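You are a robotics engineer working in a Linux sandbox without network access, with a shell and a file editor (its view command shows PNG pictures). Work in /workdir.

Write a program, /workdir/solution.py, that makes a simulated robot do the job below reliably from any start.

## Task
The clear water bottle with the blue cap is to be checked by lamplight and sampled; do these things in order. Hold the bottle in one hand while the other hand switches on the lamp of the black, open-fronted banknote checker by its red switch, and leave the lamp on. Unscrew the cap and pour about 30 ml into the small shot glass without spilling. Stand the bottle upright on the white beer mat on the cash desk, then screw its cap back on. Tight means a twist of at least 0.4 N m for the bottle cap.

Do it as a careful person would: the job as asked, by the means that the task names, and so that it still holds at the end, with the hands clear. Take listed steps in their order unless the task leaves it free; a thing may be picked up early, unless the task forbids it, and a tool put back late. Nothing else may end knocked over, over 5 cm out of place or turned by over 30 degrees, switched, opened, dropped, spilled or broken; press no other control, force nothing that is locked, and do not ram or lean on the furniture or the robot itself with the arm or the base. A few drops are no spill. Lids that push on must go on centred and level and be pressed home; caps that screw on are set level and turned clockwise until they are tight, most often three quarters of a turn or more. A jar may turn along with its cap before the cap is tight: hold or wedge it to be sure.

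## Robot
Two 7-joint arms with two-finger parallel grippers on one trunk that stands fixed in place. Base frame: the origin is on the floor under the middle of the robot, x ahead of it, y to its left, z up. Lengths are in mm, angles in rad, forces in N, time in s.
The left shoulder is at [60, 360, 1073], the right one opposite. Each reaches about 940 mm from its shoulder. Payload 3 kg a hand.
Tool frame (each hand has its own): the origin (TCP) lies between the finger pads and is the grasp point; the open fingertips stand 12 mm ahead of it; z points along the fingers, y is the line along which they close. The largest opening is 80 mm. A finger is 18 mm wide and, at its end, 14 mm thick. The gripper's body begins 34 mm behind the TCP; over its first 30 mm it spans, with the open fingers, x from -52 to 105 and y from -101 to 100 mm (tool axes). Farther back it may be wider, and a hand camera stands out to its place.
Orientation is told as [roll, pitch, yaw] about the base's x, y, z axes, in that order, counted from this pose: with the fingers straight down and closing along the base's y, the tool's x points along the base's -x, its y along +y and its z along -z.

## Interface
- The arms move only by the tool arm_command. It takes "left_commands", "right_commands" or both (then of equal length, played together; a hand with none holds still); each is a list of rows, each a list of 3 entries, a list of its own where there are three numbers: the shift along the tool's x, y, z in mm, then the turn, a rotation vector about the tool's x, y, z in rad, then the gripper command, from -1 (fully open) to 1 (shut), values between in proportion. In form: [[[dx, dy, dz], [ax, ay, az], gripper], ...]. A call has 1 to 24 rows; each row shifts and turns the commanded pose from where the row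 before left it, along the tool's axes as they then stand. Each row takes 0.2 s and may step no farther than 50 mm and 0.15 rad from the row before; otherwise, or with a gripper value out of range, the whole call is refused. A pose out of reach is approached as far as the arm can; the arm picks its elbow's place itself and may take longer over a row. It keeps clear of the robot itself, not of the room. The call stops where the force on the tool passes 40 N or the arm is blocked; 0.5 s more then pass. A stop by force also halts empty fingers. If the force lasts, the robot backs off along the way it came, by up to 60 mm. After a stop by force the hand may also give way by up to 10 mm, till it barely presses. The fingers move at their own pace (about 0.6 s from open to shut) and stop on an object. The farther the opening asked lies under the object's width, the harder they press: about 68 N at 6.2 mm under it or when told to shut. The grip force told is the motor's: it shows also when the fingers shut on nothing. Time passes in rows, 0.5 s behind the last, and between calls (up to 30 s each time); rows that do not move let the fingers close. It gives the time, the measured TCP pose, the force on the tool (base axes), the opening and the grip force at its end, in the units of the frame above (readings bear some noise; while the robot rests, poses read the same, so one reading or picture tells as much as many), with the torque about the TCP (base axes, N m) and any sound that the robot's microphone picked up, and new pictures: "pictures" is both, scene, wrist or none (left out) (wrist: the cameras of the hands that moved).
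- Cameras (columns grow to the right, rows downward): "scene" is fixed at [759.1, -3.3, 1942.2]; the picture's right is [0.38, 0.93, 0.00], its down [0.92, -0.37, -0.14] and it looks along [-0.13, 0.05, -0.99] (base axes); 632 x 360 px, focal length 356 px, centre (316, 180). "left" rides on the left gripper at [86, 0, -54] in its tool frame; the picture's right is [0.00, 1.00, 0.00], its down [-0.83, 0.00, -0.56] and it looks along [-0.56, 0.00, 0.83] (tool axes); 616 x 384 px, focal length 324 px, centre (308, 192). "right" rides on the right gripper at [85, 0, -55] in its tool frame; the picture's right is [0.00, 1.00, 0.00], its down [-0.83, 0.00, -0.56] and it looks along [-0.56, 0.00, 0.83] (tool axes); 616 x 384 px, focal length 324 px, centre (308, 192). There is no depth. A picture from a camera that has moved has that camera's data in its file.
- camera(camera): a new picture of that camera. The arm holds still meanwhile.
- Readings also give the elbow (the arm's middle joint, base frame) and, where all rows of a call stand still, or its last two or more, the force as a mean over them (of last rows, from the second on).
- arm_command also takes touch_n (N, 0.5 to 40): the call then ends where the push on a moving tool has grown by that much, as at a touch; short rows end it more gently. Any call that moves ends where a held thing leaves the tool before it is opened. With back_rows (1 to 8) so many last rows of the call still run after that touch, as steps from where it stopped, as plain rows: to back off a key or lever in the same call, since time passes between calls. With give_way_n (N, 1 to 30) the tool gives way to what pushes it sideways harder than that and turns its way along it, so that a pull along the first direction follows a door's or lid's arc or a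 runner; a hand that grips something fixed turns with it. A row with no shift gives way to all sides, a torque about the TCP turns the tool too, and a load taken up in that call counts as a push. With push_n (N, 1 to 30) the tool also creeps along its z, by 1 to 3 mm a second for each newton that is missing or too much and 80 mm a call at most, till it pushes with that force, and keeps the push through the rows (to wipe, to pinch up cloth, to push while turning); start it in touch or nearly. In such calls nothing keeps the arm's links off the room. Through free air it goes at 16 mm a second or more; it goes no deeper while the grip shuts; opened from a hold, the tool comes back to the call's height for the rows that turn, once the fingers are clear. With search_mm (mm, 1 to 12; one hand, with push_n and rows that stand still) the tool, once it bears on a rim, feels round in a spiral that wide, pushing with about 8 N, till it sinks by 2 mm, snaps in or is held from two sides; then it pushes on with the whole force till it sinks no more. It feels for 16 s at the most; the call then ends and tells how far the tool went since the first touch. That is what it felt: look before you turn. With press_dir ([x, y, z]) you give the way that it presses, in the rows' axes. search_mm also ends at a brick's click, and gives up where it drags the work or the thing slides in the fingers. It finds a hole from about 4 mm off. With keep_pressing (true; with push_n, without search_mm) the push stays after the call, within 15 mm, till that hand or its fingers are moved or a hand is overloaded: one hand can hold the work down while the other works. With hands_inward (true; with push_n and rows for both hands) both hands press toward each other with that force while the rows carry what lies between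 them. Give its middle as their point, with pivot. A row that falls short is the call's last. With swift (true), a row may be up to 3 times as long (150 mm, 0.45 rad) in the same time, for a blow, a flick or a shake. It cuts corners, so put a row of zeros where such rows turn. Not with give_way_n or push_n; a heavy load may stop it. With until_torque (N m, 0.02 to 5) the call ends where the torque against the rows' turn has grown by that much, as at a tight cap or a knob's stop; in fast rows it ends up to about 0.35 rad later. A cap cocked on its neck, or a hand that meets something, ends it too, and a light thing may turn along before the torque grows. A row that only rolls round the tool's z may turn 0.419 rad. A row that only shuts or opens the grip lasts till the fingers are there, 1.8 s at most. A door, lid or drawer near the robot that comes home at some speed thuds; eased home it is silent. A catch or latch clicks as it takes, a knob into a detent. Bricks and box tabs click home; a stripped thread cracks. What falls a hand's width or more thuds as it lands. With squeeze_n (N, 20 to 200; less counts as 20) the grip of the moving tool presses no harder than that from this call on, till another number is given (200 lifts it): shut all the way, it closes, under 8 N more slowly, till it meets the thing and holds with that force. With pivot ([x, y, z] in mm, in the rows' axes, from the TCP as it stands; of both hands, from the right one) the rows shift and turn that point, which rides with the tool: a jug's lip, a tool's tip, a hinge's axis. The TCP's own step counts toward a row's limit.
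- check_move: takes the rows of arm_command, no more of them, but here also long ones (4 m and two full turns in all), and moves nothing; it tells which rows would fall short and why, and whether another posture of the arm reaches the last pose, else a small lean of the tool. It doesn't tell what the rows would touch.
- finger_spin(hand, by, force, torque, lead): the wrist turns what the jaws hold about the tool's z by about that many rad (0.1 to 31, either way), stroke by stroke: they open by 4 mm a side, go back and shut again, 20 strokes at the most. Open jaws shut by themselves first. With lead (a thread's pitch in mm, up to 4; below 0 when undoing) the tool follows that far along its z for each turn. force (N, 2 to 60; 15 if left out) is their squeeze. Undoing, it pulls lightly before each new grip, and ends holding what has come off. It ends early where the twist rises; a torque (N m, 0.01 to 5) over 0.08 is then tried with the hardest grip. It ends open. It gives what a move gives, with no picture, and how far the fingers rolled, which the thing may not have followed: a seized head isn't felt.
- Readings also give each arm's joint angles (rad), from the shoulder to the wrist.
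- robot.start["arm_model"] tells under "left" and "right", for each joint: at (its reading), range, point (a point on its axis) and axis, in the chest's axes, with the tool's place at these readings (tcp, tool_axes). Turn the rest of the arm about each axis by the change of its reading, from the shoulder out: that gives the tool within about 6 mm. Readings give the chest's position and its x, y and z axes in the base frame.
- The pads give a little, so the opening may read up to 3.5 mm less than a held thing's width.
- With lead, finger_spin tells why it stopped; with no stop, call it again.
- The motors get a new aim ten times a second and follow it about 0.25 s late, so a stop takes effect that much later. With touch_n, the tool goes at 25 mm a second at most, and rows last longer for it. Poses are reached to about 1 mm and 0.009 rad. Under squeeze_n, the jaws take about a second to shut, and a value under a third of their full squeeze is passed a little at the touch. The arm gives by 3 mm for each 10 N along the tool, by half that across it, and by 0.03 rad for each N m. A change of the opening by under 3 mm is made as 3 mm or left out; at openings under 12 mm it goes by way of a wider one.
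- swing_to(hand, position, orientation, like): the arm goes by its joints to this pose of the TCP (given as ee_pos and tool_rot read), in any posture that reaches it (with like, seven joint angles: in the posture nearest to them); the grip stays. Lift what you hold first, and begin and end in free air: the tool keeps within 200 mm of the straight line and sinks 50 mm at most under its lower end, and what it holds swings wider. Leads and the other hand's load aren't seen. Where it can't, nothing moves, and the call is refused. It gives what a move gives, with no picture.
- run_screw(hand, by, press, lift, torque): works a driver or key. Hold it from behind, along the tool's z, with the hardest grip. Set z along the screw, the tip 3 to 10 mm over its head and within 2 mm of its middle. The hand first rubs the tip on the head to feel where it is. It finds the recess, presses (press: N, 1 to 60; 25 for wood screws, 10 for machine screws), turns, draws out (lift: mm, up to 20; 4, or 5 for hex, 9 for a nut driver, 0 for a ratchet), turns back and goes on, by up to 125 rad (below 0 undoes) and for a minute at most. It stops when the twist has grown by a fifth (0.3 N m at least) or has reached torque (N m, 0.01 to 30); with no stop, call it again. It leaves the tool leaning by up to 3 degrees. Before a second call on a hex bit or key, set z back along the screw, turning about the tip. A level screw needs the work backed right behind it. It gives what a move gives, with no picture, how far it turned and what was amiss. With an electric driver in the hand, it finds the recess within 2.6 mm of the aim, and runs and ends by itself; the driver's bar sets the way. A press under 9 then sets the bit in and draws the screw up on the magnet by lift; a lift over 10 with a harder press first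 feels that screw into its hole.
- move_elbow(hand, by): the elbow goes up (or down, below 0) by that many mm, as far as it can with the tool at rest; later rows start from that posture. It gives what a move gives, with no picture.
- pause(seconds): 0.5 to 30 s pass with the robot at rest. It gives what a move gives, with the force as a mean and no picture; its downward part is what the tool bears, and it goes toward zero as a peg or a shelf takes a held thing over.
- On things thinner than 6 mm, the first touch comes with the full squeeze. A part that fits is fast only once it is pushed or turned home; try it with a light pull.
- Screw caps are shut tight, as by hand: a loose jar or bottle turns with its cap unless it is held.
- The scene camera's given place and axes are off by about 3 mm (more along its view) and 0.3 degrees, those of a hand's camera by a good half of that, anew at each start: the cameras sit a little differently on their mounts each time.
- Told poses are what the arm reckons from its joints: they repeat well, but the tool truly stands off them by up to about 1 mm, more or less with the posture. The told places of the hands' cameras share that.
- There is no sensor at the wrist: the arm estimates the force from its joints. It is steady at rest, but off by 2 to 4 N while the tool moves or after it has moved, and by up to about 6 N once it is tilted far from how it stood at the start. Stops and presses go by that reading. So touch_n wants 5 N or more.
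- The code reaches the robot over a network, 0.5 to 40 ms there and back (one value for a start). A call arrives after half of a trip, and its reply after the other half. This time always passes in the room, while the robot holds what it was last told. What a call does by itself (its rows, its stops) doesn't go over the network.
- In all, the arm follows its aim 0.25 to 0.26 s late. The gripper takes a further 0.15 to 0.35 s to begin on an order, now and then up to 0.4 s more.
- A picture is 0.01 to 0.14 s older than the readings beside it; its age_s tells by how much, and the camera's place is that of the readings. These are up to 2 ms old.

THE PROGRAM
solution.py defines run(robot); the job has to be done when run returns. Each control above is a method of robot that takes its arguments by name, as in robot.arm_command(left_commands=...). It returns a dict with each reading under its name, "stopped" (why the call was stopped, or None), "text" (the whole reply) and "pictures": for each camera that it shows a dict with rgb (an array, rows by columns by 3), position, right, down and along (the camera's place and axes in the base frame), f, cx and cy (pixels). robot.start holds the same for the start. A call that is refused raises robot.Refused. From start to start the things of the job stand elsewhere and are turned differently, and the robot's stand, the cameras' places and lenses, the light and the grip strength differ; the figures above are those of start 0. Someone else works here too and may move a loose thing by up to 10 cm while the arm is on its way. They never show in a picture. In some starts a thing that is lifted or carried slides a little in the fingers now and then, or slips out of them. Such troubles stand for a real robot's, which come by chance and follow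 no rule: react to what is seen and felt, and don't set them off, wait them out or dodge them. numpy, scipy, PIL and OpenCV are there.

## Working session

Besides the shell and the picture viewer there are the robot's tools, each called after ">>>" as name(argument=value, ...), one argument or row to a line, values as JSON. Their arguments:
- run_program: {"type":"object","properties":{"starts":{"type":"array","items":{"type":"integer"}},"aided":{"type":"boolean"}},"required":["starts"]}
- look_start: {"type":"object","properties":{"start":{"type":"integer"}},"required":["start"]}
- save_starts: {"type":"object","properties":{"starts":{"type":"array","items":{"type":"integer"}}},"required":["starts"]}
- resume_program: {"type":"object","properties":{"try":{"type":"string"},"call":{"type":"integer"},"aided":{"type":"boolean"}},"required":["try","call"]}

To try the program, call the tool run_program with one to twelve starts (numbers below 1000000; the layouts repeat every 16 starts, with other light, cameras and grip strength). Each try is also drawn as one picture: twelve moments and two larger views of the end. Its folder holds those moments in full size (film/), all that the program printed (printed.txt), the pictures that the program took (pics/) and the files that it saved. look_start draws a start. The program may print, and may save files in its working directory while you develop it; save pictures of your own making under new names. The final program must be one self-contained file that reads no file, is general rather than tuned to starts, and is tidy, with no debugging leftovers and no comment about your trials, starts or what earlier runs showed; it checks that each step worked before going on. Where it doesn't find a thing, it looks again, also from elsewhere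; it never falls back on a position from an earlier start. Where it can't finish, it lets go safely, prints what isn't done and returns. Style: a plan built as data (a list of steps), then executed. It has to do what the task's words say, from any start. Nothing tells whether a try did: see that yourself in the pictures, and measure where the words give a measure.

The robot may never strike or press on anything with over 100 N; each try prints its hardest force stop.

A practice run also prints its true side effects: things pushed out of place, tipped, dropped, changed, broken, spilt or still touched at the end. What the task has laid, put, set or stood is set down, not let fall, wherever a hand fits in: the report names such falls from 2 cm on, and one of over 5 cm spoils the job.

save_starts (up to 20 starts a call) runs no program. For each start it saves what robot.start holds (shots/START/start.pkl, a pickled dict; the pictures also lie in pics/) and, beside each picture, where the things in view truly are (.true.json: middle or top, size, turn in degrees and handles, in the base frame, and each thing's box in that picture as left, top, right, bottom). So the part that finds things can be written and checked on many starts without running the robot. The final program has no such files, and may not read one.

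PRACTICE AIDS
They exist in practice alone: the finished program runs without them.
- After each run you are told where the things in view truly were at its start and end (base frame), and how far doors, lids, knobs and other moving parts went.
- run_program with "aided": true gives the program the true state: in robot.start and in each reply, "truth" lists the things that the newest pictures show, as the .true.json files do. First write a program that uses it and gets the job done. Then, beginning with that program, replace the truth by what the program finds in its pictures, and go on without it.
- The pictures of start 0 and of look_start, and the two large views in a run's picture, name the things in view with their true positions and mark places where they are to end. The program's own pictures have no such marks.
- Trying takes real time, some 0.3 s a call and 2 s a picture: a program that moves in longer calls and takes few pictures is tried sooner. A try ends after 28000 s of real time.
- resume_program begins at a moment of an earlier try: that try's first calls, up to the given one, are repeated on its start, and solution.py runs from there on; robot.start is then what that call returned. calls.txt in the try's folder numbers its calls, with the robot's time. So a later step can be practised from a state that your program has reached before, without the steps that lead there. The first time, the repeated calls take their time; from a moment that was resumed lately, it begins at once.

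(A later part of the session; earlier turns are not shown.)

```bash
cd /workdir && cat p2_arm.py | head -400
```

```text
# ---------------------------------------------------------------- moving

FINGERS_DOWN = np.diag([-1.0, 1.0, -1.0])
CAMERA_PLACE, CAMERA_LEAN = np.array([86.0, 0.0, -54.0]), 34.2
ROW_S, MAX_ROWS = 0.2, 24


def tool_axes(azimuth, dip=90.0, camera_up=False):
    """The tool's axes with the fingers pointing at an azimuth and dipped below the level."""
    c, s = np.cos(np.radians(dip)), np.sin(np.radians(dip))
    z = c * heading(azimuth) - s * UP
    x = (s * heading(azimuth) + c * UP) * (1 if camera_up else -1)
    return np.column_stack([x, np.cross(z, x), z])


def viewing_pose(target, azimuth, dip, distance):
    """The tool's pose in which its camera looks at a target."""
    axes = tool_axes(azimuth, dip + CAMERA_LEAN)
    return target - distance * tool_axes(azimuth, dip)[:, 2] - axes @ CAMERA_PLACE, axes


def roll_pitch_yaw(axes):
    m = axes @ FINGERS_DOWN
    level = np.hypot(m[0, 0], m[1, 0])
    if level < 1e-6:
        return [0.0, float(np.arctan2(-m[2, 0], level)), float(np.arctan2(-m[0, 1], m[1, 1]))]
    return [float(a) for a in np.arctan2([m[2, 1], -m[2, 0], m[1, 0]], [m[2, 2], level, m[0, 0]])]


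class Link:
    """The robot, with its latest readings."""

    def __init__(self, robot):
        self.robot, self.readings = robot, robot.start

    def call(self, control, **arguments):
        try:
            self.readings = getattr(self.robot, control)(**arguments)
        except self.robot.Refused as refusal:
            raise Trouble(f"{control} was refused: {refusal}") from None
        return self.readings["stopped"]

    def look(self, camera):
        return View(self.robot.camera(camera=camera)["pictures"][camera])

    def wait(self, seconds):
        self.call("pause", seconds=seconds)


class Arm:
    """One arm. It keeps the commanded pose (place, axes) and turns paths in the base frame into rows."""

    def __init__(self, link, side):
        self.link, self.side, self.jaws = link, side, -1.0
        self.place, self.axes = self.pose()

    def read(self, name):
        return np.array(self.link.readings[f"{self.side}_{name}"], float)

    def pose(self):
        return self.read("ee_pos"), Rotation.from_euler("xyz", self.read("tool_rot")).as_matrix() @ FINGERS_DOWN

    def wrist(self):
        """The last joint's reading."""
        return np.degrees(self.read("joint angles")[6])

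    def plumb(self):
        """The tool's axes as they are turned now, with the fingers straight down."""
        return tool_axes(azimuth_of(-self.axes[:, 0]))

    def look(self):
        return self.link.look(self.side)

    def call(self, control, **arguments):
        """A control that leaves the tool at a pose of its own making."""
        stopped = self.link.call(control, **arguments)
        self.place, self.axes = self.pose()
        return stopped

    def follow(self, poses, roughly=False, **options):
        """One row to each pose. With options that feel for something, the reason for a stop is returned."""
        if len(poses) > MAX_ROWS:
            return self.follow(poses[:MAX_ROWS], **options) or self.follow(poses[MAX_ROWS:], **options)
        rows = [[(axes.T @ (aim - place)).tolist(), turn_between(axes, aim_axes).tolist(), self.jaws]
                for (place, axes), (aim, aim_axes) in zip([(self.place, self.axes)] + poses, poses)]
        aim, aim_axes = poses[-1]
        stopped = self.call("arm_command", **{f"{self.side}_commands": rows}, **options)
        if options.keys() & {"touch_n", "push_n", "until_torque"}:
            return stopped
        if stopped:
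            raise Trouble(f"the {self.side} hand was stopped: {stopped}")
        if np.linalg.norm(self.place - aim) < 8 and np.linalg.norm(turn_between(self.axes, aim_axes)) < 0.06:
            self.place, self.axes = aim, aim_axes
        elif not roughly:
            raise Trouble(f"the {self.side} hand fell short of its aim")
        return None

    def glide(self, path, seconds, **options):
        """Follow path(0..1), starting and ending gently."""
        s = np.linspace(0, 1, int(np.clip(np.ceil(seconds / ROW_S), 2, MAX_ROWS)) + 1)[1:]
        return self.follow([path(k) for k in s * s * (3 - 2 * s)], **options)

    def move(self, place, axes=None, speed=150.0, spin=26.0, **options):
        """Go straight to a pose, at a mean speed in mm and degrees a second."""
        axes = self.axes if axes is None else axes
        self.place, self.axes = origin, start = self.pose()
        shift = np.asarray(place, float) - origin
        twist = turn_between(start, axes)
        seconds = max(np.linalg.norm(shift) / speed, np.degrees(np.linalg.norm(twist)) / spin)
        legs = int(seconds / (ROW_S * MAX_ROWS)) + 1
        for leg in range(legs):
            def path(k):
                part = (leg + k) / legs
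                return origin + part * shift, start @ Rotation.from_rotvec(part * twist).as_matrix()
            stopped = self.glide(path, seconds / legs, **options)
            if stopped:
                return stopped
        return None

    def settle(self, place, axes=None, **options):
        """Move, and make up for what the arm is still off by."""
        self.move(place, axes, **options)
        for _ in range(2):
            if np.linalg.norm(self.pose()[0] - place) > 0.8:
                self.move(place)

    def rise(self, z, **options):
        if self.place[2] < z - 1:
            self.move(at_height(self.place, z), **options)

    def roll(self, degrees, advance=0.0, step=18.0, **options):
        """Turn about the fingers' axis, clockwise as the hand sees it, going forward along that axis."""
        count = int(np.ceil(abs(degrees) / step))
        parts = np.arange(1, count + 1) / max(count, 1)
        poses = [(self.place + k * advance * self.axes[:, 2], self.axes @ turn(UP, k * degrees)) for k in parts]
        return self.follow(poses, **options) if poses else None

    def roll_to(self, wrist, **options):
        return self.roll(wrist - self.wrist(), **options)

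    def swing(self, place, axes, like):
        stopped = self.call("swing_to", hand=self.side, position=np.asarray(place, float).tolist(),
                            orientation=roll_pitch_yaw(axes), like=list(like))
        if stopped:
            raise Trouble(f"the {self.side} arm was stopped in its swing: {stopped}")

    def stand(self, rows=1, **options):
        """Rows in which the tool stands still."""
        return self.call("arm_command", **{f"{self.side}_commands": [[[0, 0, 0], [0, 0, 0], self.jaws]] * rows},
                         **options)

    def open(self, width=80.0):
        self.jaws = 1 - width / 40
        self.stand()

    def shut(self, force=200):
        self.jaws = 1.0
        self.stand(squeeze_n=force)

    def holds(self, width):
        return self.jaws > 0 and abs(self.read("width") - width) < 4.5
```

```bash
cd /workdir && head -420 p3_job.py
```

```text
# ---------------------------------------------------------------- the job

LEFT_SHOULDER = np.array([60.0, 360.0, 1073.0])
STATION = np.array([370.0, -150.0])
STRIP_X = 600.0
HOME = (480, -200, 1280)
LOOKOUTS = ((HOME, 15), ((480, -20, 1300), 30), ((560, -260, 1260), 45), ((440, -60, 1330), -10))

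# Postures for swing_to: a level left hand, a right hand pointing down, and a right hand at the switch
# with its wrist held high over the glass.
SIDEWAYS = (-0.3, 0.55, 0.5, 2.0, 1.8, 1.0, 0.6)
DOWNWARD = (0.1, -0.1, 0.2, 1.7, 0.0, 1.6, 0.2)
REACHING = (0.4, 1.0, -0.3, 1.0, 0.8, 0.45, -0.5)

# The last joint's readings between which the right hand turns the cap.
WOUND, UNWOUND = 100.0, -190.0

# Where the neck's ring lies in the left tool's frame with a good grip, and how far the cap's middle
# stands ahead of the right tool.
NECK_IN_HAND = np.array([RING_H - GRASP_H, 0.0, 2.5])
CAP_AHEAD = -1.0

CARRY_AZIMUTH, POUR_AZIMUTH, WATCH_AZIMUTH = -85.0, -105.0, 33.0
LOW, OVER_BOTTLE = DESK + 26, DESK + 315
DRY_TILT, LAST_TILT = 68.0, 100.0
FIRM, GENTLE = 200, 40


class Job:
    """What is known of the desk, and the steps that work on it."""

    def __init__(self, robot):
        self.link = Link(robot)
        self.left, self.right = Arm(self.link, "left"), Arm(self.link, "right")
        self.first_views = [View(robot.start["pictures"][c]) for c in ("right", "left", "scene")]
        self.bottle = self.glass = self.mat = self.lever = None
        self.neck = NECK_IN_HAND
        self.capped = True
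        self.level = FLOOR_H

    # ---- looking

    def seek(self, what, find, views=()):
        """Where a thing is: in the given views, as the cameras stand, or from one lookout after another."""
        def fresh_views():
            yield from views
            yield from (self.link.look(camera) for camera in ("scene", "left"))
            for place, azimuth in LOOKOUTS:
                self.right.rise(OVER_BOTTLE)
                self.right.swing(place, tool_axes(azimuth), DOWNWARD)
                yield from (self.link.look(camera) for camera in ("right", "scene"))

        for view in fresh_views():
            place = find(view)
            if place is not None:
                return place
        raise Trouble(f"the {what} is not to be seen")

    def view_of(self, target, dip, distance):
        """A picture of a point from the right camera, which keeps to the robot's side of the desk."""
        away = target[:2] - STATION
        distance = max(distance, (np.linalg.norm(away) - 250) / np.cos(np.radians(dip)))
        self.right.move(*viewing_pose(target, azimuth_of(away), dip, distance))
        return self.right.look()

    def survey(self):
        self.bottle = self.seek("bottle", lambda view: find_bottle(view, True), self.first_views)
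        self.glass = self.seek("shot glass", find_glass, self.first_views)
        self.mat = self.seek("beer mat", find_mat, self.first_views)
        self.lever = self.seek("lamp's switch", find_lever, self.first_views)

    def check_glass(self):
        """See where the glass stands now, so that the bottle can pass it."""
        view = self.view_of(self.glass + GLASS_H * UP, 45, 340)
        self.glass = self.seek("shot glass", lambda view: find_glass(view, self.glass, 130), [view])

    # ---- the bottle in the left hand

    def on_bottle(self, height):
        """The point of the held bottle's axis at a height over its base."""
        place, axes = self.left.pose()
        return place + axes @ (self.neck + [height - RING_H, 0, 0])

    def hand_pose(self, point, height, azimuth=CARRY_AZIMUTH, tilt=0.0):
        """The left tool's pose that puts the bottle's axis, at a height over its base, on a point."""
        axes = turn(np.cross(UP, heading(POUR_AZIMUTH)), tilt) @ tool_axes(azimuth, 0, camera_up=True)
        return point - axes @ (self.neck + [height - RING_H, 0, 0]), axes

    def note_top(self, point, height):
        """Take over where the held bottle's axis was seen at a height over its base."""
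        self.neck = self.neck + self.left.pose()[1].T @ (point - self.on_bottle(height))

    def measure_grip(self, view):
        """See where the bottle's top is, between the planes of the finger pads."""
        mark, height = top_mark(self.capped)
        axes = self.left.pose()[1]
        top = find_mark(view, mark, self.on_bottle(height), 40, axes[:, 0], axes.T[[0, 2]])
        if top is not None:
            self.note_top(top, height)
        return top

    def see_top(self):
        views = (self.view_of(self.on_bottle(RING_H), dip, 195) for dip in (24, 36, 12))
        if all(self.measure_grip(view) is None for view in views):
            raise Trouble("the top of the bottle is not to be seen")

    def grasp_pose(self, back, lift=0.0):
        """The left tool's pose some way before the standing bottle, coming from the desk's free side."""
        azimuth = azimuth_of(self.bottle - LEFT_SHOULDER) - np.interp(self.bottle[0], [650, 730], [40, 30])
        place, axes = self.hand_pose(self.bottle + lift * UP, 0, max(azimuth, CARRY_AZIMUTH))
        return place - back * axes[:, 2], axes

    def pick_up(self):
        self.clear_left()
        self.neck = NECK_IN_HAND
        self.left.swing(*self.grasp_pose(120, 310), SIDEWAYS)
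        for _ in range(3):
            self.left.move(*self.grasp_pose(120, 170))
            expected = self.bottle
            self.bottle = self.seek("bottle", lambda view: find_bottle(view, self.capped, expected, 130),
                                    [self.left.look()])
            if gap(self.bottle, expected) < 15:
                break
        for back in (110, 65):
            self.left.move(*self.grasp_pose(back))
            seen = find_on_desk(self.left.look(), BAND, BAND_H, self.bottle, 15)
            if seen is None:
                raise Trouble("the bottle is not in front of the hand")
            self.bottle = seen
        self.grip_bottle()

    def grip_bottle(self, force=FIRM):
        self.neck = NECK_IN_HAND
        self.left.move(*self.hand_pose(self.bottle, 0, azimuth_of(self.left.axes[:, 2])), speed=50)
        self.left.shut(force)
        if not self.left.holds(2 * BOTTLE_R):
            raise Trouble("the fingers did not shut on the bottle")

    def set_down(self):
        """Lower the bottle until it stands, and open the fingers round it."""
        if self.tilt() > 10:
            raise Trouble("the bottle is not upright")
        self.bottle = at_height(self.on_bottle(0), DESK)
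        if self.left.read("width") > 15:
            lowest = at_height(self.left.place, DESK + GRASP_H - 15)
            if not self.left.move(lowest, speed=10, touch_n=5):
                raise Trouble("the bottle does not come to stand")
        self.left.open()

    def regrip(self, force=FIRM):
        """Stand the bottle down, give it room to right itself, and take it where it is then seen."""
        self.set_down()
        self.left.move(self.left.place - 12 * self.left.axes[:, 2], speed=30)
        self.note_top(self.bottle, 0)
        self.see_top()
        self.bottle = at_height(self.on_bottle(0), DESK)
        self.grip_bottle(force)

    def hold_bottle(self):
        """Have the bottle well in the left hand and clear of the desk, picking it up or gripping it anew."""
        if not self.left.holds(2 * BOTTLE_R):
            self.pick_up()
        for _ in range(4):
            self.left.rise(self.left.place[2] + LOW - self.on_bottle(0)[2], speed=30)
            if not self.left.holds(2 * BOTTLE_R):
                raise Trouble("the bottle has slipped out of the fingers")
            self.see_top()
            raised, _, outward = self.neck - NECK_IN_HAND
            if raised > -10 and -8 < outward < 5:
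                return
            self.regrip()
        raise Trouble("the bottle keeps sliding in the fingers")

    def way_to(self, goal):
        """The corners of the held bottle's way to a goal, by the desk's clear front strip and round the glass."""
        way = [self.on_bottle(0)]
        if way[0][0] > 720 and gap(way[0], goal) > 60:
            way.append(at_height((700, way[0][1]), LOW))
        ends = [way[-1], at_height(goal, LOW)]
        nearest = min(gap(p, self.glass) for p in np.linspace(*ends, 40))
        if nearest < min(BOTTLE_R + RIM_R + 20, *(gap(p, self.glass) - 3 for p in ends)):
            first, last = (azimuth_of(p - self.glass) for p in ends)
            arcs = [[self.glass + 95 * heading(first + k * sweep) for k in (0.25, 0.5, 0.75)]
                    for sweep in ((last - first) % 360, (last - first) % 360 - 360)]
            way += min(arcs, key=lambda arc: max(abs(p[0] - STRIP_X) for p in arc))
        return [at_height(p, LOW) for p in way + [goal]]

    def carry(self, goal, azimuth=CARRY_AZIMUTH):
        """Carry the upright bottle low over the desk, feeling for a drag."""
        for corner in self.way_to(goal):
            if np.linalg.norm(corner - self.on_bottle(0)) > 6:
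                facing = azimuth if gap(corner, goal) < 1 else azimuth_of(self.left.axes[:, 2])
                if self.left.move(*self.hand_pose(corner, 0, facing), speed=22, touch_n=8):
                    raise Trouble("the bottle has touched something on its way")

    def clear_left(self):
        if self.left.jaws > 0:
            self.set_down()
        if self.left.place[2] < OVER_BOTTLE:
            self.left.move(self.left.place - 100 * heading(azimuth_of(self.left.axes[:, 2])), speed=80)
            self.left.rise(DESK + 420)

    def clear_right(self):
        """Take the right hand away from where it worked, and its arm back to the usual posture."""
        if self.capped and self.right.jaws > 0:
            self.right.open(56)
        if self.right.place[2] < DESK + 200:
            self.right.move(self.right.place - 50 * self.right.axes[:, 2], speed=80, roughly=True)
        self.right.rise(OVER_BOTTLE, speed=80, roughly=True)
        if self.right.axes[2, 2] < -0.98:
            self.right.roll_to(0)
        self.right.move(HOME, tool_axes(30), roughly=True)
        self.right.swing(HOME, tool_axes(30), DOWNWARD)

    # ---- the lamp

    def light_lamp(self):
        axes = tool_axes(20, 40)

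        def finger_at(ahead, z):
            """The tool's place with its fingers' upper front edge so far past the lever's middle."""
            return at_height(self.lever + [ahead, 0, 0], z) - 15 * heading(20)

        self.right.rise(OVER_BOTTLE)
        self.right.swing(finger_at(-100, LEVER_Z + 110), axes, REACHING)
        self.right.shut(40)
        self.carry(self.lever + [-210, 150, 0], -70)
        for extra in (0, 3, 6, 9, 12):
            view = self.right.look()
            if lamp_glows(view, self.lever):
                break
            lever = find_lever(view)
            if lever is None:
                self.lever = self.seek("lamp's switch", find_lever)
                raise Trouble("the switch is not where it was")
            self.lever = lever
            if not self.left.holds(2 * BOTTLE_R):
                raise Trouble("the bottle has slipped out of the fingers")
            self.right.move(finger_at(-48, LEVER_Z - 27), axes)
            self.right.move(finger_at(-5 + extra / 2, LEVER_Z - 27), speed=40)
            self.right.move(finger_at(-5 + extra / 2, LEVER_Z - 20), speed=20)
            self.right.move(finger_at(-8 + extra / 2, LEVER_Z - 2 + extra), speed=15, touch_n=12)
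            self.right.move(finger_at(-48, LEVER_Z - 6), speed=50)
            self.right.move(finger_at(-100, LEVER_Z + 110), axes)
        else:
            raise Trouble("the lamp does not light")
        self.clear_right()

    # ---- the cap

    def sight_top(self, wrists):
        """Go over the bottle and see its top from two sides, so that the error of the camera's mount cancels."""
        mark, height = top_mark(self.capped)
        guess = self.on_bottle(height)
        self.right.rise(guess[2] + 62)
        self.right.move(guess + 62 * UP, tool_axes(30))
        rays = []
        for wrist in wrists:
            self.right.roll_to(wrist)
            view = self.right.look()
            found = find_mark(view, mark, guess, 30)
            if found is None:
                raise Trouble("the top of the bottle is not to be seen")
            rays.append((view.position, found))
        top = meeting_point(rays)
        self.note_top(top, height)
        return top

    def free_spot(self, *things, room):
        """A place on the desk's front strip, before the robot, with room round it."""
        spots = [np.array([STRIP_X, y, DESK]) for y in sorted(range(-200, 161, 10), key=abs)]
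        return max(spots, key=lambda spot: min(room, *(gap(spot, thing) for thing in things)))

    def grip_cap(self, middle):
        self.right.settle(middle + CAP_AHEAD * UP, self.right.plumb(), speed=30)
        self.right.shut(FIRM)
        self.check_cap()

    def check_cap(self):
        if not self.right.holds(2 * CAP_R):
            raise Trouble("the cap is not between the fingers")

    def unscrew(self):
        self.carry(self.free_spot(self.glass, room=110))
        self.hold_bottle()
        self.right.open(56)
        cap = self.sight_top((WOUND - 180, WOUND))
        self.right.settle(cap + 30 * UP, self.right.plumb())
        self.grip_cap(cap)
        self.right.roll(-180, advance=-1.5, step=12)
        for _ in range(2):
            self.right.call("finger_spin", hand="right", by=-12, force=30, lead=-3)
            if self.right.holds(2 * CAP_R):
                break
        self.right.shut(FIRM)
        if self.right.move(self.right.place + 16 * UP, speed=20, touch_n=10):
            raise Trouble("the cap has not come off")
        self.right.rise(OVER_BOTTLE, speed=60)
        self.check_cap()
        self.capped = False

    # ---- the sample

    def pouring_pose(self, tilt):
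        """The mouth nears the glass as the bottle tilts, and stays as low as the bottle's heel allows."""
        t = np.radians(tilt)
        clearance = np.interp(tilt, [0, 40, DRY_TILT], [LOW, LOW, DESK + 16])
        z = max(DESK + GLASS_H + 24, clearance + MOUTH_H * np.cos(t) + BOTTLE_R * np.sin(t))
        short = np.interp(tilt, [0, DRY_TILT], [110, 3])
        return self.hand_pose(at_height(self.glass, z) - short * heading(POUR_AZIMUTH), MOUTH_H, tilt=tilt)

    def tilt(self):
        return np.degrees(np.arccos(min(self.left.axes[2, 0], 1)))

    def tilt_to(self, tilt, seconds):
        start = self.tilt()
        offset = self.left.place - self.pouring_pose(start)[0]

        def path(k):
            place, axes = self.pouring_pose(start + k * (tilt - start))
            return place + (1 - k) * offset, axes

        self.left.glide(path, seconds)

    def watch_glass(self, height, dip):
        """Put the right camera beside the glass, clear of the bottle, looking at a height over the desk."""
        self.right.move(*viewing_pose(self.glass + height * UP, WATCH_AZIMUTH, dip, 178))

    def see_glass(self, view):
        glass = find_glass(view, self.glass, 20)
        if glass is None:
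            raise Trouble("the shot glass is not where it was")
        self.glass = glass

    def bring_to_glass(self):
        """Tilt the bottle toward the glass, short of pouring, until its neck is seen where it should be."""
        self.carry(self.glass - 110 * heading(POUR_AZIMUTH))
        self.hold_bottle()
        self.watch_glass(125, 25)
        self.see_glass(self.right.look())
        self.left.move(*self.pouring_pose(0), speed=40)
        self.tilt_to(35, 3)
        self.tilt_to(DRY_TILT, 4)
        for _ in range(3):
            view = self.right.look()
            self.see_glass(view)
            if self.measure_grip(view) is None or np.linalg.norm(self.neck - NECK_IN_HAND) > 14:
                raise Trouble("the bottle has slid in the fingers")
            before = self.left.place
            self.left.move(*self.pouring_pose(DRY_TILT), speed=10, spin=4)
            if np.linalg.norm(self.left.place - before) < 8:
                return
        raise Trouble("the bottle's mouth does not come over the glass")

    def run_water(self, measure):
        """Tilt on by little steps whenever no water runs, until what is on its way makes up the sample.
        Splashes read high, so the lower of two readings counts."""
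        readings = [measure()] * 4
        while 2 * min(readings[-2:]) - min(readings[-4:-2]) < SAMPLE_ML:
            if self.tilt() > LAST_TILT:
                raise Trouble("no water comes")
            if readings[-1] - readings[-4] < 1.5:
                self.tilt_to(self.tilt() + (0.6 if readings[-1] < 4 else 0.25), 0.4)
            time.sleep(0.3)
            readings.append(min(measure(), readings[-1] + 8))
        self.tilt_to(self.tilt() - 6, 0.8)

    def pour(self):
        if millilitres(self.level) > LEAST_ML:
            return
        self.bring_to_glass()
        self.watch_glass(37, 19)
        before, old_level = self.right.look(), self.level

        def measure():
            view = self.right.look()
            if find_on_desk(view, LOW_RIM, GLASS_H, self.glass, 6) is None:
                raise Trouble("the shot glass is not where it was")
            self.level = water_level(view, before, self.glass, old_level)
            return millilitres(self.level)

        for _ in range(3):
            self.run_water(measure)
            self.link.wait(1.5)
            if measure() > LEAST_ML:
                break
            self.tilt_to(self.tilt() + 5, 3)
        else:
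            raise Trouble("the sample is too small")
        print(f"The glass holds about {millilitres(self.level):.0f} ml.")
        self.upend()
        self.clear_right()

    def upend(self):
        """Bring a tilted bottle upright."""
        for tilt in (45, 0):
            if self.tilt() > tilt + 5:
                self.tilt_to(tilt, 3)

    # ---- the mat

    def mat_under_bottle(self):
        return find_on_desk(self.view_of(self.mat, 40, 380), MAT_FRONT, MAT_H, self.on_bottle(0), 20)

    def stand_on_mat(self):
        self.carry(self.mat)
        self.hold_bottle()
        mat = self.mat_under_bottle()
        if mat is None:
            self.carry((STRIP_X, max(self.mat[1] + 190, self.glass[1] + 110)))
            self.mat = self.seek("beer mat", find_mat, [self.view_of(self.mat, 55, 400)])
            raise Trouble("the beer mat is not where it was")
        self.mat = mat
        self.left.settle(*self.hand_pose(at_height(mat, LOW), 0), speed=40)
        self.regrip(GENTLE)
        mat = self.mat_under_bottle()
        if mat is None or gap(mat, self.bottle) > 10:
            raise Trouble("the bottle does not stand in the middle of the beer mat")
```

```bash
cd /workdir && sed -n 420,530p p3_job.py
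```

```text
            raise Trouble("the bottle does not stand in the middle of the beer mat")

    def start_thread(self):
        """Set the cap on the neck, grip it anew where it sits, and turn it most of the way down."""
        self.check_cap()
        seat = at_height(self.sight_top((UNWOUND + 180, UNWOUND)), DESK + MAT_H + CAP_H + 3)
        self.right.settle(seat + 28 * UP, self.right.plumb(), speed=30)
        if not self.right.move(seat - 8 * UP, speed=12, touch_n=5):
            raise Trouble("the cap does not meet the neck")
        self.right.stand(5, push_n=6, search_mm=7)
        if self.right.place[2] > seat[2] + 11:
            raise Trouble("the cap does not sink over the neck")
        self.right.open(44)
        self.grip_cap(seat)
        self.right.roll(240, step=12, push_n=5, until_torque=0.5)
        if self.right.wrist() < UNWOUND + 180:
            self.right.roll_to(UNWOUND, advance=-3)
            raise Trouble("the cap sits askew")
        if not self.right.move(self.right.place + 10 * UP, speed=10, touch_n=7):
            raise Trouble("the cap has not caught its thread")
        self.capped = True
        return seat - 3 * UP

    def screw_on(self):
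        cap = self.sight_top((WOUND - 180, WOUND)) if self.capped else self.start_thread()
        for _ in range(5):
            self.right.open(44)
            self.right.roll_to(WOUND - 100)
            self.grip_cap(cap)
            if self.right.roll(100, step=5, until_torque=TIGHT_NM) and self.right.wrist() < WOUND - 80:
                return
        raise Trouble("the cap does not get tight")

    def clear_hands(self):
        self.clear_right()
        self.left.open()
        self.clear_left()
        top = find_bottle(self.view_of(self.mat + CAP_H * UP, 40, 300), True, self.mat, 30)
        if top is None or gap(top, self.mat) > 20:
            raise Trouble("the shut bottle is not to be seen on the beer mat")

    # ---- when something goes wrong

    def recover(self):
        self.upend()
        self.clear_right()

    def lay_cap_down(self):
        if not self.capped and self.right.holds(2 * CAP_R):
            spot = self.free_spot(self.glass, self.bottle, room=170)
            self.right.move(at_height(spot, OVER_BOTTLE), tool_axes(0))
            self.right.move(spot + 35 * UP, speed=80)
            self.right.move(spot + 5 * UP, speed=10, touch_n=5)
            self.right.open(44)
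            self.right.rise(OVER_BOTTLE, speed=80)

    def let_go(self):
        """Leave the bottle standing, the cap on the desk if it is off, and the hands clear."""
        for part in (self.upend, self.clear_right, self.clear_left, self.lay_cap_down):
            try:
                part()
            except Trouble as trouble:
                print(f"letting go: {trouble}")


# ---------------------------------------------------------------- the plan

Step = namedtuple("Step", "name do needs")
READY_TO_CARRY = (Job.hold_bottle, Job.check_glass)

PLAN = [
    Step("find the bottle, the glass, the mat and the switch", Job.survey, ()),
    Step("hold the bottle and switch on the lamp", Job.light_lamp, READY_TO_CARRY),
    Step("unscrew the cap", Job.unscrew, READY_TO_CARRY),
    Step("pour the sample", Job.pour, (Job.clear_right, *READY_TO_CARRY)),
    Step("stand the bottle on the mat", Job.stand_on_mat, READY_TO_CARRY),
    Step("screw the cap on", Job.screw_on, ()),
    Step("clear the hands", Job.clear_hands, ()),
]
ATTEMPTS = 4


def carry_out(job, step):
    """Try a step until it has worked, and tell whether it has."""
    for attempt in range(ATTEMPTS):
        try:
            if attempt:
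                job.recover()
            for need in step.needs:
                need(job)
            step.do(job)
            return True
        except Trouble as trouble:
            print(f"{step.name}: {trouble}")
    return False


def run(robot):
    job = Job(robot)
    for index, step in enumerate(PLAN):
        if not carry_out(job, step):
            job.let_go()
            print("Not done: " + "; ".join(rest.name for rest in PLAN[index:]))
            return
    print("Done.")
```

```bash
cd /workdir && cat p1_vision.py | head -170; cat dev.py | head -80; cat ev.sh lg.sh build.sh ed.py x8.py x3.py| head -90
```

```text
# ---------------------------------------------------------------- seeing

# A round mark by which a thing is found: the tone that it shows, its radius, the width of its line (none
# for the edge of a solid patch), how many degrees of it show on either side of its nearest point, the
# heights of its near and far halves, and the least score that counts as a sighting.
Mark = namedtuple("Mark", "tone radius line arc heights least")
MAT = Mark("white", MAT_R, 0, 175, (0, 0), 0.72)
MAT_FRONT = Mark("white", MAT_R, 0, 95, (0, 0), 0.6)
RIM = Mark("pale", RIM_R, 2.0, 175, (0, 0), 0.58)
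LOW_RIM = Mark("pale", RIM_R, 2.0, 175, (0, 0), 0.22)
BAND = Mark("blue", BOTTLE_R, 8.0, 65, (0, 0), 0.4)
RING = Mark("blue", 15.2, 2.8, 85, (0, 0), 0.5)
SHUT_CAP = Mark("blue", CAP_R, 0, 175, (-11, 7.5), 0.55)


class View:
    """A picture with its camera, and the tones that pick out the things of the job."""

    def __init__(self, picture):
        self.position = np.asarray(picture["position"], float)
        self.axes = np.array([picture["right"], picture["down"], picture["along"]], float)
        self.f = float(picture["f"])
        self.centre = np.array([picture["cx"], picture["cy"]], float) - 0.5
        self.rgb = cv2.GaussianBlur(np.asarray(picture["rgb"], np.float32), (0, 0), 0.6)
        self.log = np.log(self.rgb + 8)
        r, g, b = cv2.split(self.log)
        pale = np.minimum(np.minimum(r, g), b)
        blue = (g - r > 0.0) & (b - r > 0.3) & (b - g > 0.08)
        # Each tone: a measure in units of a clear contrast, and where the colour is truly that.
        self.tones = {"white": (pale / 0.8, pale > 4.3), "pale": (pale / 0.3, pale > 3.0),
                      "blue": ((b - 1.5 * r) / 0.8, cv2.dilate(blue.astype(np.uint8), np.ones((3, 3))))}
        self.red = (r - g > 1.0) & (r - b > 1.0) & (r > 3.9)
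        self.violet = (b - g > 0.5) & (b - r > 0.2) & (b > 4.8)

    def project(self, points):
        q = (np.asarray(points, float) - self.position) @ self.axes.T
        return self.centre + self.f * q[..., :2] / np.maximum(q[..., 2:], 1e-3)

    def on_level(self, pixel, z):
        """Where a pixel's ray meets the height z."""
        ray = np.append((np.asarray(pixel) - self.centre) / self.f, 1) @ self.axes
        return self.position + ray * (z - self.position[2]) / min(ray[2], -1e-3)

    def pixel_size(self, place):
        return max((place - self.position) @ self.axes[2], 50) / self.f

    def sample(self, image, points):
        return at_pixels(image, self.project(points))


def at_pixels(image, uv):
    """An image's values at a table of pixels; NaN outside the picture."""
    return cv2.remap(image.astype(np.float32, copy=False), uv.astype(np.float32), None,
                     cv2.INTER_LINEAR, borderValue=(np.nan,) * 4)


def patches(mask):
    """The pixels (column, row) of each patch of a mask that the picture's edge does not cut."""
    count, labels, stats, _ = cv2.connectedComponentsWithStats(mask.astype(np.uint8))
    return [np.argwhere(labels == k)[:, ::-1].astype(np.float32)
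            for k, (x, y, w, h, area) in enumerate(stats)
            if k and area >= 12 and x and y and x + w < mask.shape[1] and y + h < mask.shape[0]]


def is_solid(pixels):
    return len(pixels) > 0.8 * cv2.contourArea(cv2.convexHull(pixels))


def mark_scores(view, mark, centres, axis):
    """For each of some centres, the share of a mark's outline that shows there."""
    toward = np.cross(axis, np.cross(view.position - centres, axis))
    toward = (toward / (np.linalg.norm(toward, axis=1, keepdims=True) + 1e-9))[:, None]
    aside = np.cross(axis, toward)
    low, high = mark.heights
    outline = [(a, low if abs(a) < 90 else high) for a in np.linspace(-mark.arc, mark.arc, 36)]
    outline += [(a, h) for a in (-90, 90) for h in np.arange(low + 3, high, 2.5)]
    angles, heights = np.array(outline).T[..., None]
    cos, sin = np.cos(np.radians(angles)), np.sin(np.radians(angles))
    points = centres[:, None] + mark.radius * (cos * toward + sin * aside) + heights * axis
    uv = view.project(points)
    along = view.project(points + cos * aside - sin * toward) - uv
    outward = along[..., ::-1] * [-1, 1] / (np.linalg.norm(along, axis=2, keepdims=True) + 1e-9)
    outward *= np.sign((view.position - centres) @ axis)[:, None, None] * max(
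        1.5, (mark.line / 2 + 1.1) / view.pixel_size(centres.mean(axis=0)))
    measure, true_colour = view.tones[mark.tone]
    inner, outer = at_pixels(measure, uv - outward), at_pixels(measure, uv + outward)
    contrast = at_pixels(measure, uv) - np.maximum(inner, outer) if mark.line else inner - outer
    coloured = at_pixels(true_colour, uv if mark.line else uv - outward)
    return np.nan_to_num(np.tanh(contrast).clip(-0.3) * (0.3 + 0.7 * coloured)).mean(axis=1)


def find_mark(view, mark, guess, reach, axis=UP, plane=LEVEL):
    """The centre of a mark, in a plane through a guess and within reach of it; None if it does not show."""
    def grid(middle, half_widths, step):
        steps = [np.arange(-half, half + step / 2, step) for half in np.broadcast_to(half_widths, 2)]
        return middle + np.stack(np.meshgrid(*steps), axis=-1).reshape(-1, 2) @ plane

    centres = grid(guess, reach, 1.0 if np.max(reach) < 50 else 2.0)
    scores = np.concatenate([mark_scores(view, mark, part, axis)
                             for part in np.array_split(centres, len(centres) // 5000 + 1)])
    centres = grid(centres[np.argmax(scores)], 3, 0.25)
    scores = mark_scores(view, mark, centres, axis)
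    view.score = scores.max()
    if scores.max() < mark.least:
        return None
    return np.average(centres, axis=0, weights=(scores - 0.93 * scores.max()).clip(0))


def find_on_desk(view, mark, height, near=DESK_MIDDLE, reach=DESK_REACH):
    """Where a thing stands that shows a mark at a height: near a place, or anywhere on the desk."""
    found = find_mark(view, mark, at_height(near, DESK + height), reach)
    return None if found is None else at_height(found, DESK)


def top_mark(capped):
    """The mark on the bottle's top, and its height over the bottle's base."""
    return (SHUT_CAP, CAP_H) if capped else (RING, RING_H)


def find_bottle(view, capped, *where):
    return find_on_desk(view, *top_mark(capped), *where)


def find_glass(view, *where):
    return find_on_desk(view, RIM, GLASS_H, *where)


def find_mat(view, *where):
    return find_on_desk(view, MAT, MAT_H, *where)


def find_lever(view):
    """The middle of the lamp's lever: the solid red patch of its size that lies on black."""
    found = []
    for pixels in patches(view.red):
        place = view.on_level(pixels.mean(axis=0), LEVER_Z)
        area = len(pixels) * view.pixel_size(place) ** 2
        if 800 < place[0] < 1100 and abs(place[1]) < 350 and 300 < area < 2000 and is_solid(pixels):
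            x0, y0 = np.maximum(pixels.min(axis=0) - 4, 0).astype(int)
            x1, y1 = (pixels.max(axis=0) + 5).astype(int)
            found.append((np.percentile(view.rgb[y0:y1, x0:x1].max(axis=2), 20), place))
    darkness, place = min(found, key=lambda f: f[0], default=(255, None))
    return place if darkness < 60 else None


def lamp_glows(view, lever):
    """Whether violet light shows along the checker's head, to the left of its lever."""
    y, z = np.meshgrid(np.arange(10, 140, 2), np.arange(-48, 22, 1))
    return np.nansum(view.sample(view.violet, lever + np.stack([np.full(y.shape, 12), y, z], axis=-1))) > 60


def water_level(view, before, glass, old_level):
    """How high the water stands in the glass. It changes the far wall's hue over its whole width, up to
    a sharp edge. Drops and the stream change only patches of it, and shadows only its brightness."""
    heights = np.arange(old_level - 2, GLASS_H - 4, 0.25)
    away = azimuth_of(glass - view.position)
    arc = np.array([heading(away + a) for a in np.degrees(np.arcsin(np.linspace(-0.92, 0.92, 41)))])
    wall = glass + heights[:, None, None] * UP + inner_radius(heights)[:, None, None] * arc
    exposure = np.median(view.log - before.log, axis=(0, 1))
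    change = view.sample(view.log, wall) - before.sample(before.log, wall) - exposure
    hue, brightness = np.ptp(change, axis=2), np.abs(change).max(axis=2)
    wet = np.interp(np.maximum(hue, brightness - 0.25), [0.1, 0.25], [0, 1]).mean(axis=1)
    edge = np.convolve(np.pad(wet, (6, 5), "edge"), np.repeat([-1, 1], 6) / 6, "valid")
    return max(heights[np.argmax(np.cumsum(wet - 0.75) + 5 * edge)], old_level)


# ======================= DEV ONLY =======================
import pickle, sys, time
np.set_printoptions(precision=1, suppress=True, linewidth=200)
_REL = {}; _LOG = open("log.txt", "w"); _T = {}; _N = [0]; _JOB = [None]
def _p(*a): print(*a, file=_LOG, flush=True)
def _who():
    f = sys._getframe(2); names = []
    while f:
        if isinstance(f.f_locals.get("self"), Job) and f.f_code.co_name not in ("fresh_views", "<genexpr>"): names.append(f"{f.f_code.co_name}:{f.f_lineno}")
        f = f.f_back
    return "/".join(names[::-1])
def _truth(r):
    for t in r.get("truth") or []:
        if "coin" in t["name"] or "token" in t["name"]: continue
        old = _T.get(t["name"]); _T[t["name"]] = t
        if (t["name"] not in ("water bottle", "bottle cap") or (t["name"] == "water bottle" and _JOB[0].left.jaws < 0)) and old and np.abs(np.array(old["centre"]) - t["centre"]).max() > 1.5:
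            _p("   !! MOVED", t["name"], old["centre"], "->", t["centre"], t.get("now", ""))
    out = []; j = _JOB[0]; names = [t["name"] for t in r.get("truth") or []]
    for n, arm in (("water bottle", j.left), ("bottle cap", j.right)):
        if n in names:
            p, R = arm.pose(); t = _T[n]; rel = R.T @ (np.array(t["centre"]) - p)
            out += [n[-6:], np.array(t["centre"], int), "tilt", t["tilt"], "yaw", t["yaw"], ("in hand %s" % rel) if np.linalg.norm(rel) < 40 else ""]
    if out: _p("   true", *out)
    for n in ("water bottle", "bottle cap"):
        if n in names:
            arm = j.left if n == "water bottle" else j.right
            p, R = arm.pose(); rel = R.T @ (np.array(_T[n]["centre"]) - p); held = arm.jaws > 0 and np.linalg.norm(rel) < 60
            old = _REL.get(n)
            if old is not None and arm.jaws > 0 and np.linalg.norm(rel - old) > 2.8: _p("   !! SLID", n, old, "->", rel)
            _REL[n] = rel if held else None
_call0 = Link.call
def _call(self, control, **a):
    who = _who(); _N[0] += 1
    try: s = _call0(self, control, **a)
    except Trouble as e: _p(_N[0], who, control, "REFUSED", e); raise
    r = self.readings; h = a.get("hand") or ("left" if "left_commands" in a else "right")
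    extra = [l for l in r["text"].split("\n") if not l.startswith(("clock", "left_", "right_", "chest")) and "joints allow" not in l and l.strip()]
    _p(_N[0], "t%.1f" % r["clock"], who, control[:5], h[0], np.array(r[h + "_ee_pos"]), "F", np.array(r[h + "_ft_force"]), "Tz", r[h + "_ft_torque"][2], "w", r["left_width"], r["right_width"],
       "q", np.array(r[h + "_joint angles"]), extra or "")
    if _WATCH: _N[0] += 1; _truth(self.robot.camera(camera="scene"))
    return s
Link.call = _call
def _look(self, camera):
    who = _who(); _N[0] += 1
    r = self.robot.camera(camera=camera); _p(_N[0], who, "look", camera); _truth(r)
    j = _JOB[0]
    pickle.dump(dict(pic=r["pictures"][camera], truth=dict(_T), who=who, readings={k: v for k, v in self.readings.items() if k not in ("pictures", "arm_model")},
                     state={k: v for k, v in vars(j).items() if isinstance(v, (np.ndarray, float, bool))}), open("%03d_%s.pkl" % (_N[0], camera), "wb"))
    return View(r["pictures"][camera])
Link.look = _look
_NAMES = {id(m): n for n, m in list(globals().items()) if isinstance(m, Mark)}
_find0 = find_mark
def find_mark(view, mark, guess, reach, axis=UP, plane=LEVEL):
    v = _find0(view, mark, guess, reach, axis, plane); n = _NAMES.get(id(mark), "?")
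    thing, dz = dict(MAT=("beer mat", 1), MAT_FRONT=("beer mat", 1), RIM=("shot glass", 30), BAND=("water bottle", BAND_H - 119), RING=("water bottle", RING_H - 119)).get(n, ("bottle cap", 0))
    err = v - _T[thing]["centre"] - dz * axis if v is not None and thing in _T else ""
    _p("    find", n, v, "score %.2f" % getattr(view, "score", -1), "err", err); return v
def _spy(name):
    f0 = globals()[name]
    def f(*a, **k):
        v = f0(*a, **k); _p("   ", name, np.round(np.array(v, float), 1) if v is not None else None); return v
    globals()[name] = f
for _n in ("find_lever", "water_level", "lamp_glows", "meeting_point"): _spy(_n)
_WATCH = False
_init0 = Job.__init__
def _init(self, robot):
    _init0(self, robot); _JOB[0] = self; _truth(robot.start)
Job.__init__ = _init
def resume_job(robot, ljaws=1.0, rjaws=-1.0, **state):
    j = Job.__new__(Job); _JOB[0] = j
    robot.start.setdefault("pictures", {})
    for c in ("right", "left", "scene"): robot.start["pictures"][c] = robot.camera(camera=c)["pictures"][c]
    _init(j, robot); j.left.jaws, j.right.jaws = ljaws, rjaws
    for k, v in state.items(): setattr(j, k, np.array(v, float) if isinstance(v, (list, tuple)) else v)
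    return j
#!/bin/bash
# ev.sh RUN : slides and moves per start
for d in runs/$1_start*; do echo "== $d"; grep -v "^   true\|^    " $d/log.txt | awk '/!!/{if($0!~/power switch/){split(p,a," "); print a[1],a[2],a[3],$0}; next}{p=$0}' | sed 's/  */ /g' | cut -c1-150 | head -${2:-8}; done
#!/bin/bash
# lg.sh RUN_startN FROM TO : compact log between call numbers
awk -v a=$2 -v b=$3 '/^[0-9]/{n=$1} n>=a&&n<=b' runs/$1/log.txt | sed -e 's/stopped in row/ROW/' -e 's/; the commanded pose.*//' -e 's/ q \[.* \([-0-9.]*\) *\] / q7 \1 /' -e 's/ arm_c / /' -e 's/  */ /g' -e 's/le cap/cap/' -e 's/\.0 / /g'| awk '/^ true/{printf " |%s",$0; next}{printf "\n%s",$0}' | cut -c1-${4:-260} | head -70; echo
#!/bin/bash
# build.sh [extra files]: final = no args
cat p0_head.py p1_vision.py p2_arm.py p3_job.py "$@" > solution.py && python3 -m py_compile solution.py && wc -l solution.py
def edit(f,*pairs):
    s=open(f).read()
    for a,b in pairs:
        assert s.count(a)==1,(a,s.count(a))
        s=s.replace(a,b)
    open(f,'w').write(s)
def between(f,a,b):
    s=open(f).read(); i=s.index(a); return s[i:s.index(b,i)]
_WATCH = True
def rest(j, first, last=99):
    for step in PLAN[first:last]:
        if not carry_out(j, step): j.let_go(); print("Not done", step.name); return
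    print("Done")
def run(robot):
    if robot.start["clock"] > 150:
        j = resume_job(robot, 1.0, 1.0, bottle=[802.32, 336.22, 900.0], glass=[631.69, -102.29, 900.0], mat=[650.97, 31.45, 900.0], lever=[960.18, -47.81, 1024.5], neck=[101.58, -1.69, -0.89], capped=False, level=39.75)
        j.clear_right(); j.let_go()
    else:
        j = resume_job(robot, 1.0, -1.0, bottle=[802.32, 336.22, 900.0], glass=[631.69, -102.29, 900.0], mat=[650.97, 31.45, 900.0], lever=[960.18, -47.81, 1024.5], neck=[104., 0, 2.])
        rest(j, 1, 3)
_WATCH = True
```

```bash
cd /workdir && ls runs | tail -8; ./lg.sh 030_start45 284 330 330
```

```text
026_start42
027_start42
028_start42
029_start7
030_start38
030_start39
030_start43
030_start45

284 t224.6 screw_on:854/start_thread:835/sight_top:671 r [ 669.1 -204.2 1184.9] F [ 2.9 0.1 -1.5] Tz -0.15 w 67.3 31.4 q7 -0.2  | true bottle [ 669 -204 1021] tilt 0 yaw -10 in hand [2.8 0.6 3.1] cap [ 669 -204 1185] tilt 1 yaw 76 in hand [ 0. 0.2 -0.1]
286 screw_on:854/start_thread:835/sight_top:672 look right | true bottle [ 669 -204 1021] tilt 0 yaw -10 in hand [2.8 0.6 3.1] cap [ 669 -204 1185] tilt 1 yaw 76 in hand [ 0. 0.2 -0.1]
 find RING [ 670.9 -203.2 1122.2] score 0.99 err [ 1.9 0.8 -1.8]
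287 t227.1 screw_on:854/start_thread:835/sight_top:671 r [ 669.3 -203.4 1184.8] F [ 0.5 -0.2 -0.3] Tz -0.08 w 67.3 31.4 q7 -3.3  | true bottle [ 669 -204 1021] tilt 0 yaw -10 in hand [2.8 0.6 3.2] cap [ 669 -203 1185] tilt 0 yaw -105 in hand [-0.1 -0.5 -0.2]
289 screw_on:854/start_thread:835/sight_top:672 look right | true bottle [ 669 -204 1021] tilt 0 yaw -10 in hand [2.8 0.6 3.2] cap [ 669 -203 1185] tilt 0 yaw -105 in hand [-0.1 -0.5 -0.2]
 find RING [ 667.3 -203.5 1122.2] score 0.99 err [-1.7 0.5 -1.8]
 meeting_point [ 669.1 -203.4 1124.4]
290 t228.5 screw_on:854/start_thread:836 r [ 669.1 -204.1 1165.3] F [2. 0.7 0.1] Tz -0.11 w 67.3 31.4 q7 -3.3  | true bottle [ 669 -204 1021] tilt 0 yaw -10 in hand [2.8 0.6 3.1] cap [ 669 -204 1165] tilt 0 yaw -104 in hand [-0. -0.1 0.3]
292 t231.3 screw_on:854/start_thread:837 r [ 669.2 -204.3 1137.2] F [ 2.3 0.3 -1.9] Tz -0.12 w 67.3 31.4 q7 -3.3 ['stops so far: 1, the hardest at 40 N', 'ROW 12 (left hand): the force on the tool passed its limit at 40 N (the readings are from after the stop) | true bottle [ 669 -204 1021] tilt 0 yaw -10 in hand [2.8 0.7 3.3] c
294 t248.5 screw_on:854/start_thread:839 r [ 664.1 -209.5 1138.1] F [7.7 3.9 5.7] Tz -0.28 w 67.3 31.4 q7 -3.3 ['the right tool went since the first touch: [-4.8, -5.7, 0.8]', 'stops so far: 1, the hardest at 40 N'] | true bottle [ 667 -207 1021] tilt 2 yaw -10 in hand [2. 0.6 3.8] cap [ 665 -209 1138] tilt 1 yaw -103 in hand [ 
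296 t250.5 screw_on:854/start_thread:842 r [ 664.8 -208.6 1139.2] F [ 2.2 -0.4 0.5] Tz -0.18 w 67.3 44.3 q7 -3.3 ['stops so far: 1, the hardest at 40 N'] | true bottle [ 669 -205 1021] tilt 0 yaw -10 in hand [2.6 0.9 3.8] cap [ 669 -205 1137] tilt 0 yaw -103 in hand [ 5.3 -1.4 2.3]
298 t251.4 screw_on:854/start_thread:843/grip_cap:687 r [ 666.7 -206.4 1130.2] F [ 1.3 0.4 -0.8] Tz -0.21 w 67.3 44.3 q7 -3.3 ['stops so far: 1, the hardest at 40 N'] | true bottle [ 669 -204 1021] tilt 0 yaw -10 in hand [2.6 0.8 2.8] cap [ 669 -205 1137] tilt 0 yaw -103 in hand [ 2.6 -0.2 -6.8]
300 t252.3 screw_on:854/start_thread:843/grip_cap:687 r [ 669. -202.9 1135.6] F [ 1.5 -0.1 -0.2] Tz -0.22 w 67.3 44.3 q7 -3.3 ['stops so far: 1, the hardest at 40 N'] | true bottle [ 669 -205 1021] tilt 0 yaw -10 in hand [2.6 0.9 3.8] cap [ 669 -205 1137] tilt 0 yaw -103 in hand [-0.9 1.9 -1.4]
302 t253.8 screw_on:854/start_thread:843/grip_cap:688 r [ 669.3 -203.2 1136.1] F [ 2. -1.1 -0.3] Tz -0.2 w 67.3 31.4 q7 -3.3 ['stops so far: 1, the hardest at 40 N'] | true bottle [ 669 -204 1021] tilt 0 yaw -10 in hand [2.6 0.6 3. ] cap [ 669 -203 1137] tilt 0 yaw -104 in hand [-0.2 -0.3 -0.9]
304 t258.8 screw_on:854/start_thread:844 r [ 668.9 -203.8 1133.4] F [ 0.2 -0.3 2.2] Tz -0.06 w 67.3 31.4 q7 0.8 ['stops so far: 1, the hardest at 40 N'] | true bottle [ 669 -204 1021] tilt 0 yaw -10 in hand [2.7 0.7 2.9] cap [ 669 -204 1135] tilt 0 yaw 16 in hand [-0.2 -0.1 -1.6]
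306 t260.3 screw_on:854/start_thread:848 r [ 669.4 -203.4 1133.4] F [ 1.4 -0.3 0.1] Tz -0.19 w 67.3 31.4 q7 0.8 ['stops so far: 1, the hardest at 40 N', "ROW 5 (right hand): the force on the tool changed by as much as was asked | true bottle [ 670 -204 1021] tilt 0 yaw -10 in hand [2.8 0.1 3.9] cap [ 670 -204 1135] tilt 0 yaw 16
308 t261.4 screw_on:856 r [ 669.1 -203.4 1134.4] F [ 1.7 0.1 -1.4] Tz -0.19 w 67.3 44.3 q7 0.8 ['stops so far: 1, the hardest at 40 N'] | true bottle [ 670 -204 1021] tilt 0 yaw -10 in hand [2.8 0. 3.6] cap [ 670 -204 1135] tilt 0 yaw 16 in hand [-1.1 0. -0.6]
310 t262.5 screw_on:857 r [ 669.2 -203.3 1134.7] F [ 3.3 -0.5 -0.5] Tz 0.04 w 67.3 44.3 q7 ['stops so far: 1, the hardest at 40 N'] | true bottle [ 670 -204 1021] tilt 0 yaw -10 in hand [2.8 0. 3.7] cap [ 670 -204 1135] tilt 0 yaw 16 in hand [-0.6 -0.9 -0.3]
312 t263.5 screw_on:858/grip_cap:687 r [ 669. -203.2 1133. ] F [1.1 1.3 0.3] Tz -0.01 w 67.3 44.3 q7 ['stops so far: 1, the hardest at 40 N'] | true bottle [ 670 -204 1021] tilt 0 yaw -10 in hand [2.8 0.1 3.6] cap [ 670 -204 1135] tilt 0 yaw 16 in hand [-0.8 -1. -2. ]
314 t264.9 screw_on:858/grip_cap:688 r [ 669.2 -203.6 1132.8] F [ 2.1 -1.1 0.7] Tz -0.07 w 67.3 31.4 q7 ['stops so far: 1, the hardest at 40 N'] | true bottle [ 670 -204 1021] tilt 0 yaw -10 in hand [2.8 0.1 4. ] cap [ 670 -203 1135] tilt 0 yaw 16 in hand [-0.9 0.4 -2.2]
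316 t267.5 screw_on:859 r [ 669.1 -203.8 1132.5] F [ 0.9 -0.1 0.6] Tz -0.13 w 67.3 31.4 q7 0.7 ['stops so far: 1, the hardest at 40 N', 'ROW 9 (right hand): the torque grew by the amount asked | true bottle [ 669 -204 1021] tilt 0 yaw -11 in hand [2.8 0.8 3.8] cap [ 669 -204 1134] tilt 0 yaw -26 in hand [-0. -0.2 -1.5]
318 t268.6 screw_on:856 r [ 669.1 -203.8 1132.4] F [ 0.8 -0.2 0.1] Tz 0.05 w 67.3 44.3 q7 0.7 ['stops so far: 1, the hardest at 40 N'] | true bottle [ 669 -204 1021] tilt 0 yaw -11 in hand [2.8 0.5 3.8] cap [ 669 -204 1134] tilt 0 yaw -26 in hand [-0. -0.2 -1.6]
320 t269.8 screw_on:857 r [ 668.7 -203.3 1132.1] F [ 1. 0.7 -2.2] Tz -0.22 w 67.3 44.3 q7 ['stops so far: 1, the hardest at 40 N'] | true bottle [ 669 -204 1021] tilt 0 yaw -11 in hand [2.8 0.5 3.8] cap [ 669 -204 1134] tilt 0 yaw -26 in hand [-0.1 -0.8 -1.9]
322 t270.7 screw_on:858/grip_cap:687 r [ 668.8 -203.3 1133.1] F [ 0.4 1.3 -0.7] Tz -0.24 w 67.3 44.3 q7 ['stops so far: 1, the hardest at 40 N'] | true bottle [ 669 -204 1021] tilt 0 yaw -11 in hand [2.8 0.5 3.8] cap [ 669 -204 1134] tilt 0 yaw -26 in hand [-0. -0.7 -0.9]
324 t272.3 screw_on:858/grip_cap:688 r [ 668.9 -203.5 1133.1] F [1.3 0.3 0.5] Tz -0.27 w 67.3 31.7 q7 ['stops so far: 1, the hardest at 40 N'] | true bottle [ 669 -203 1021] tilt 0 yaw -11 in hand [2.7 0.2 3. ] cap [ 669 -203 1134] tilt 0 yaw -26 in hand [-0.2 0.5 -0.9]
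326 t273.3 screw_on:859 r [ 668.5 -203.6 1133.1] F [1.8 1.3 0.6] Tz -0.49 w 67.3 31.7 q7 0.1 ['stops so far: 1, the hardest at 40 N', 'ROW 3 (right hand): the torque grew by the amount asked | true bottle [ 668 -204 1021] tilt 0 yaw -12 in hand [2.6 0.5 3.9] cap [ 669 -203 1134] tilt 0 yaw -30 in hand [-0.6 0.5 -0.9]
328 t274.5 clear_hands:864/clear_right:618 r [ 668.6 -203.5 1133.1] F [ 1.2 0.3 -0.8] Tz -0.12 w 67.3 55.9 q7 0.1 ['stops so far: 1, the hardest at 40 N'] | true bottle [ 668 -203 1021] tilt 0 yaw -13 in hand [2.6 0.5 3.2] cap [ 669 -203 1134] tilt 0 yaw -31 in hand [-0.5 0.4 -0.9]
330 t276.2 clear_hands:864/clear_right:621 r [ 668.2 -203.8 1214.5] F [ 1.9 0.1 -2.1] Tz -0.17 w 67.3 55.9 q7 0.1 ['stops so far: 1, the hardest at 40 N'] | true bottle [ 668 -203 1021] tilt 0 yaw -13 in hand [2.6 0.5 3.2] cap [ 669 -203 1134] tilt 0 yaw -31 
```

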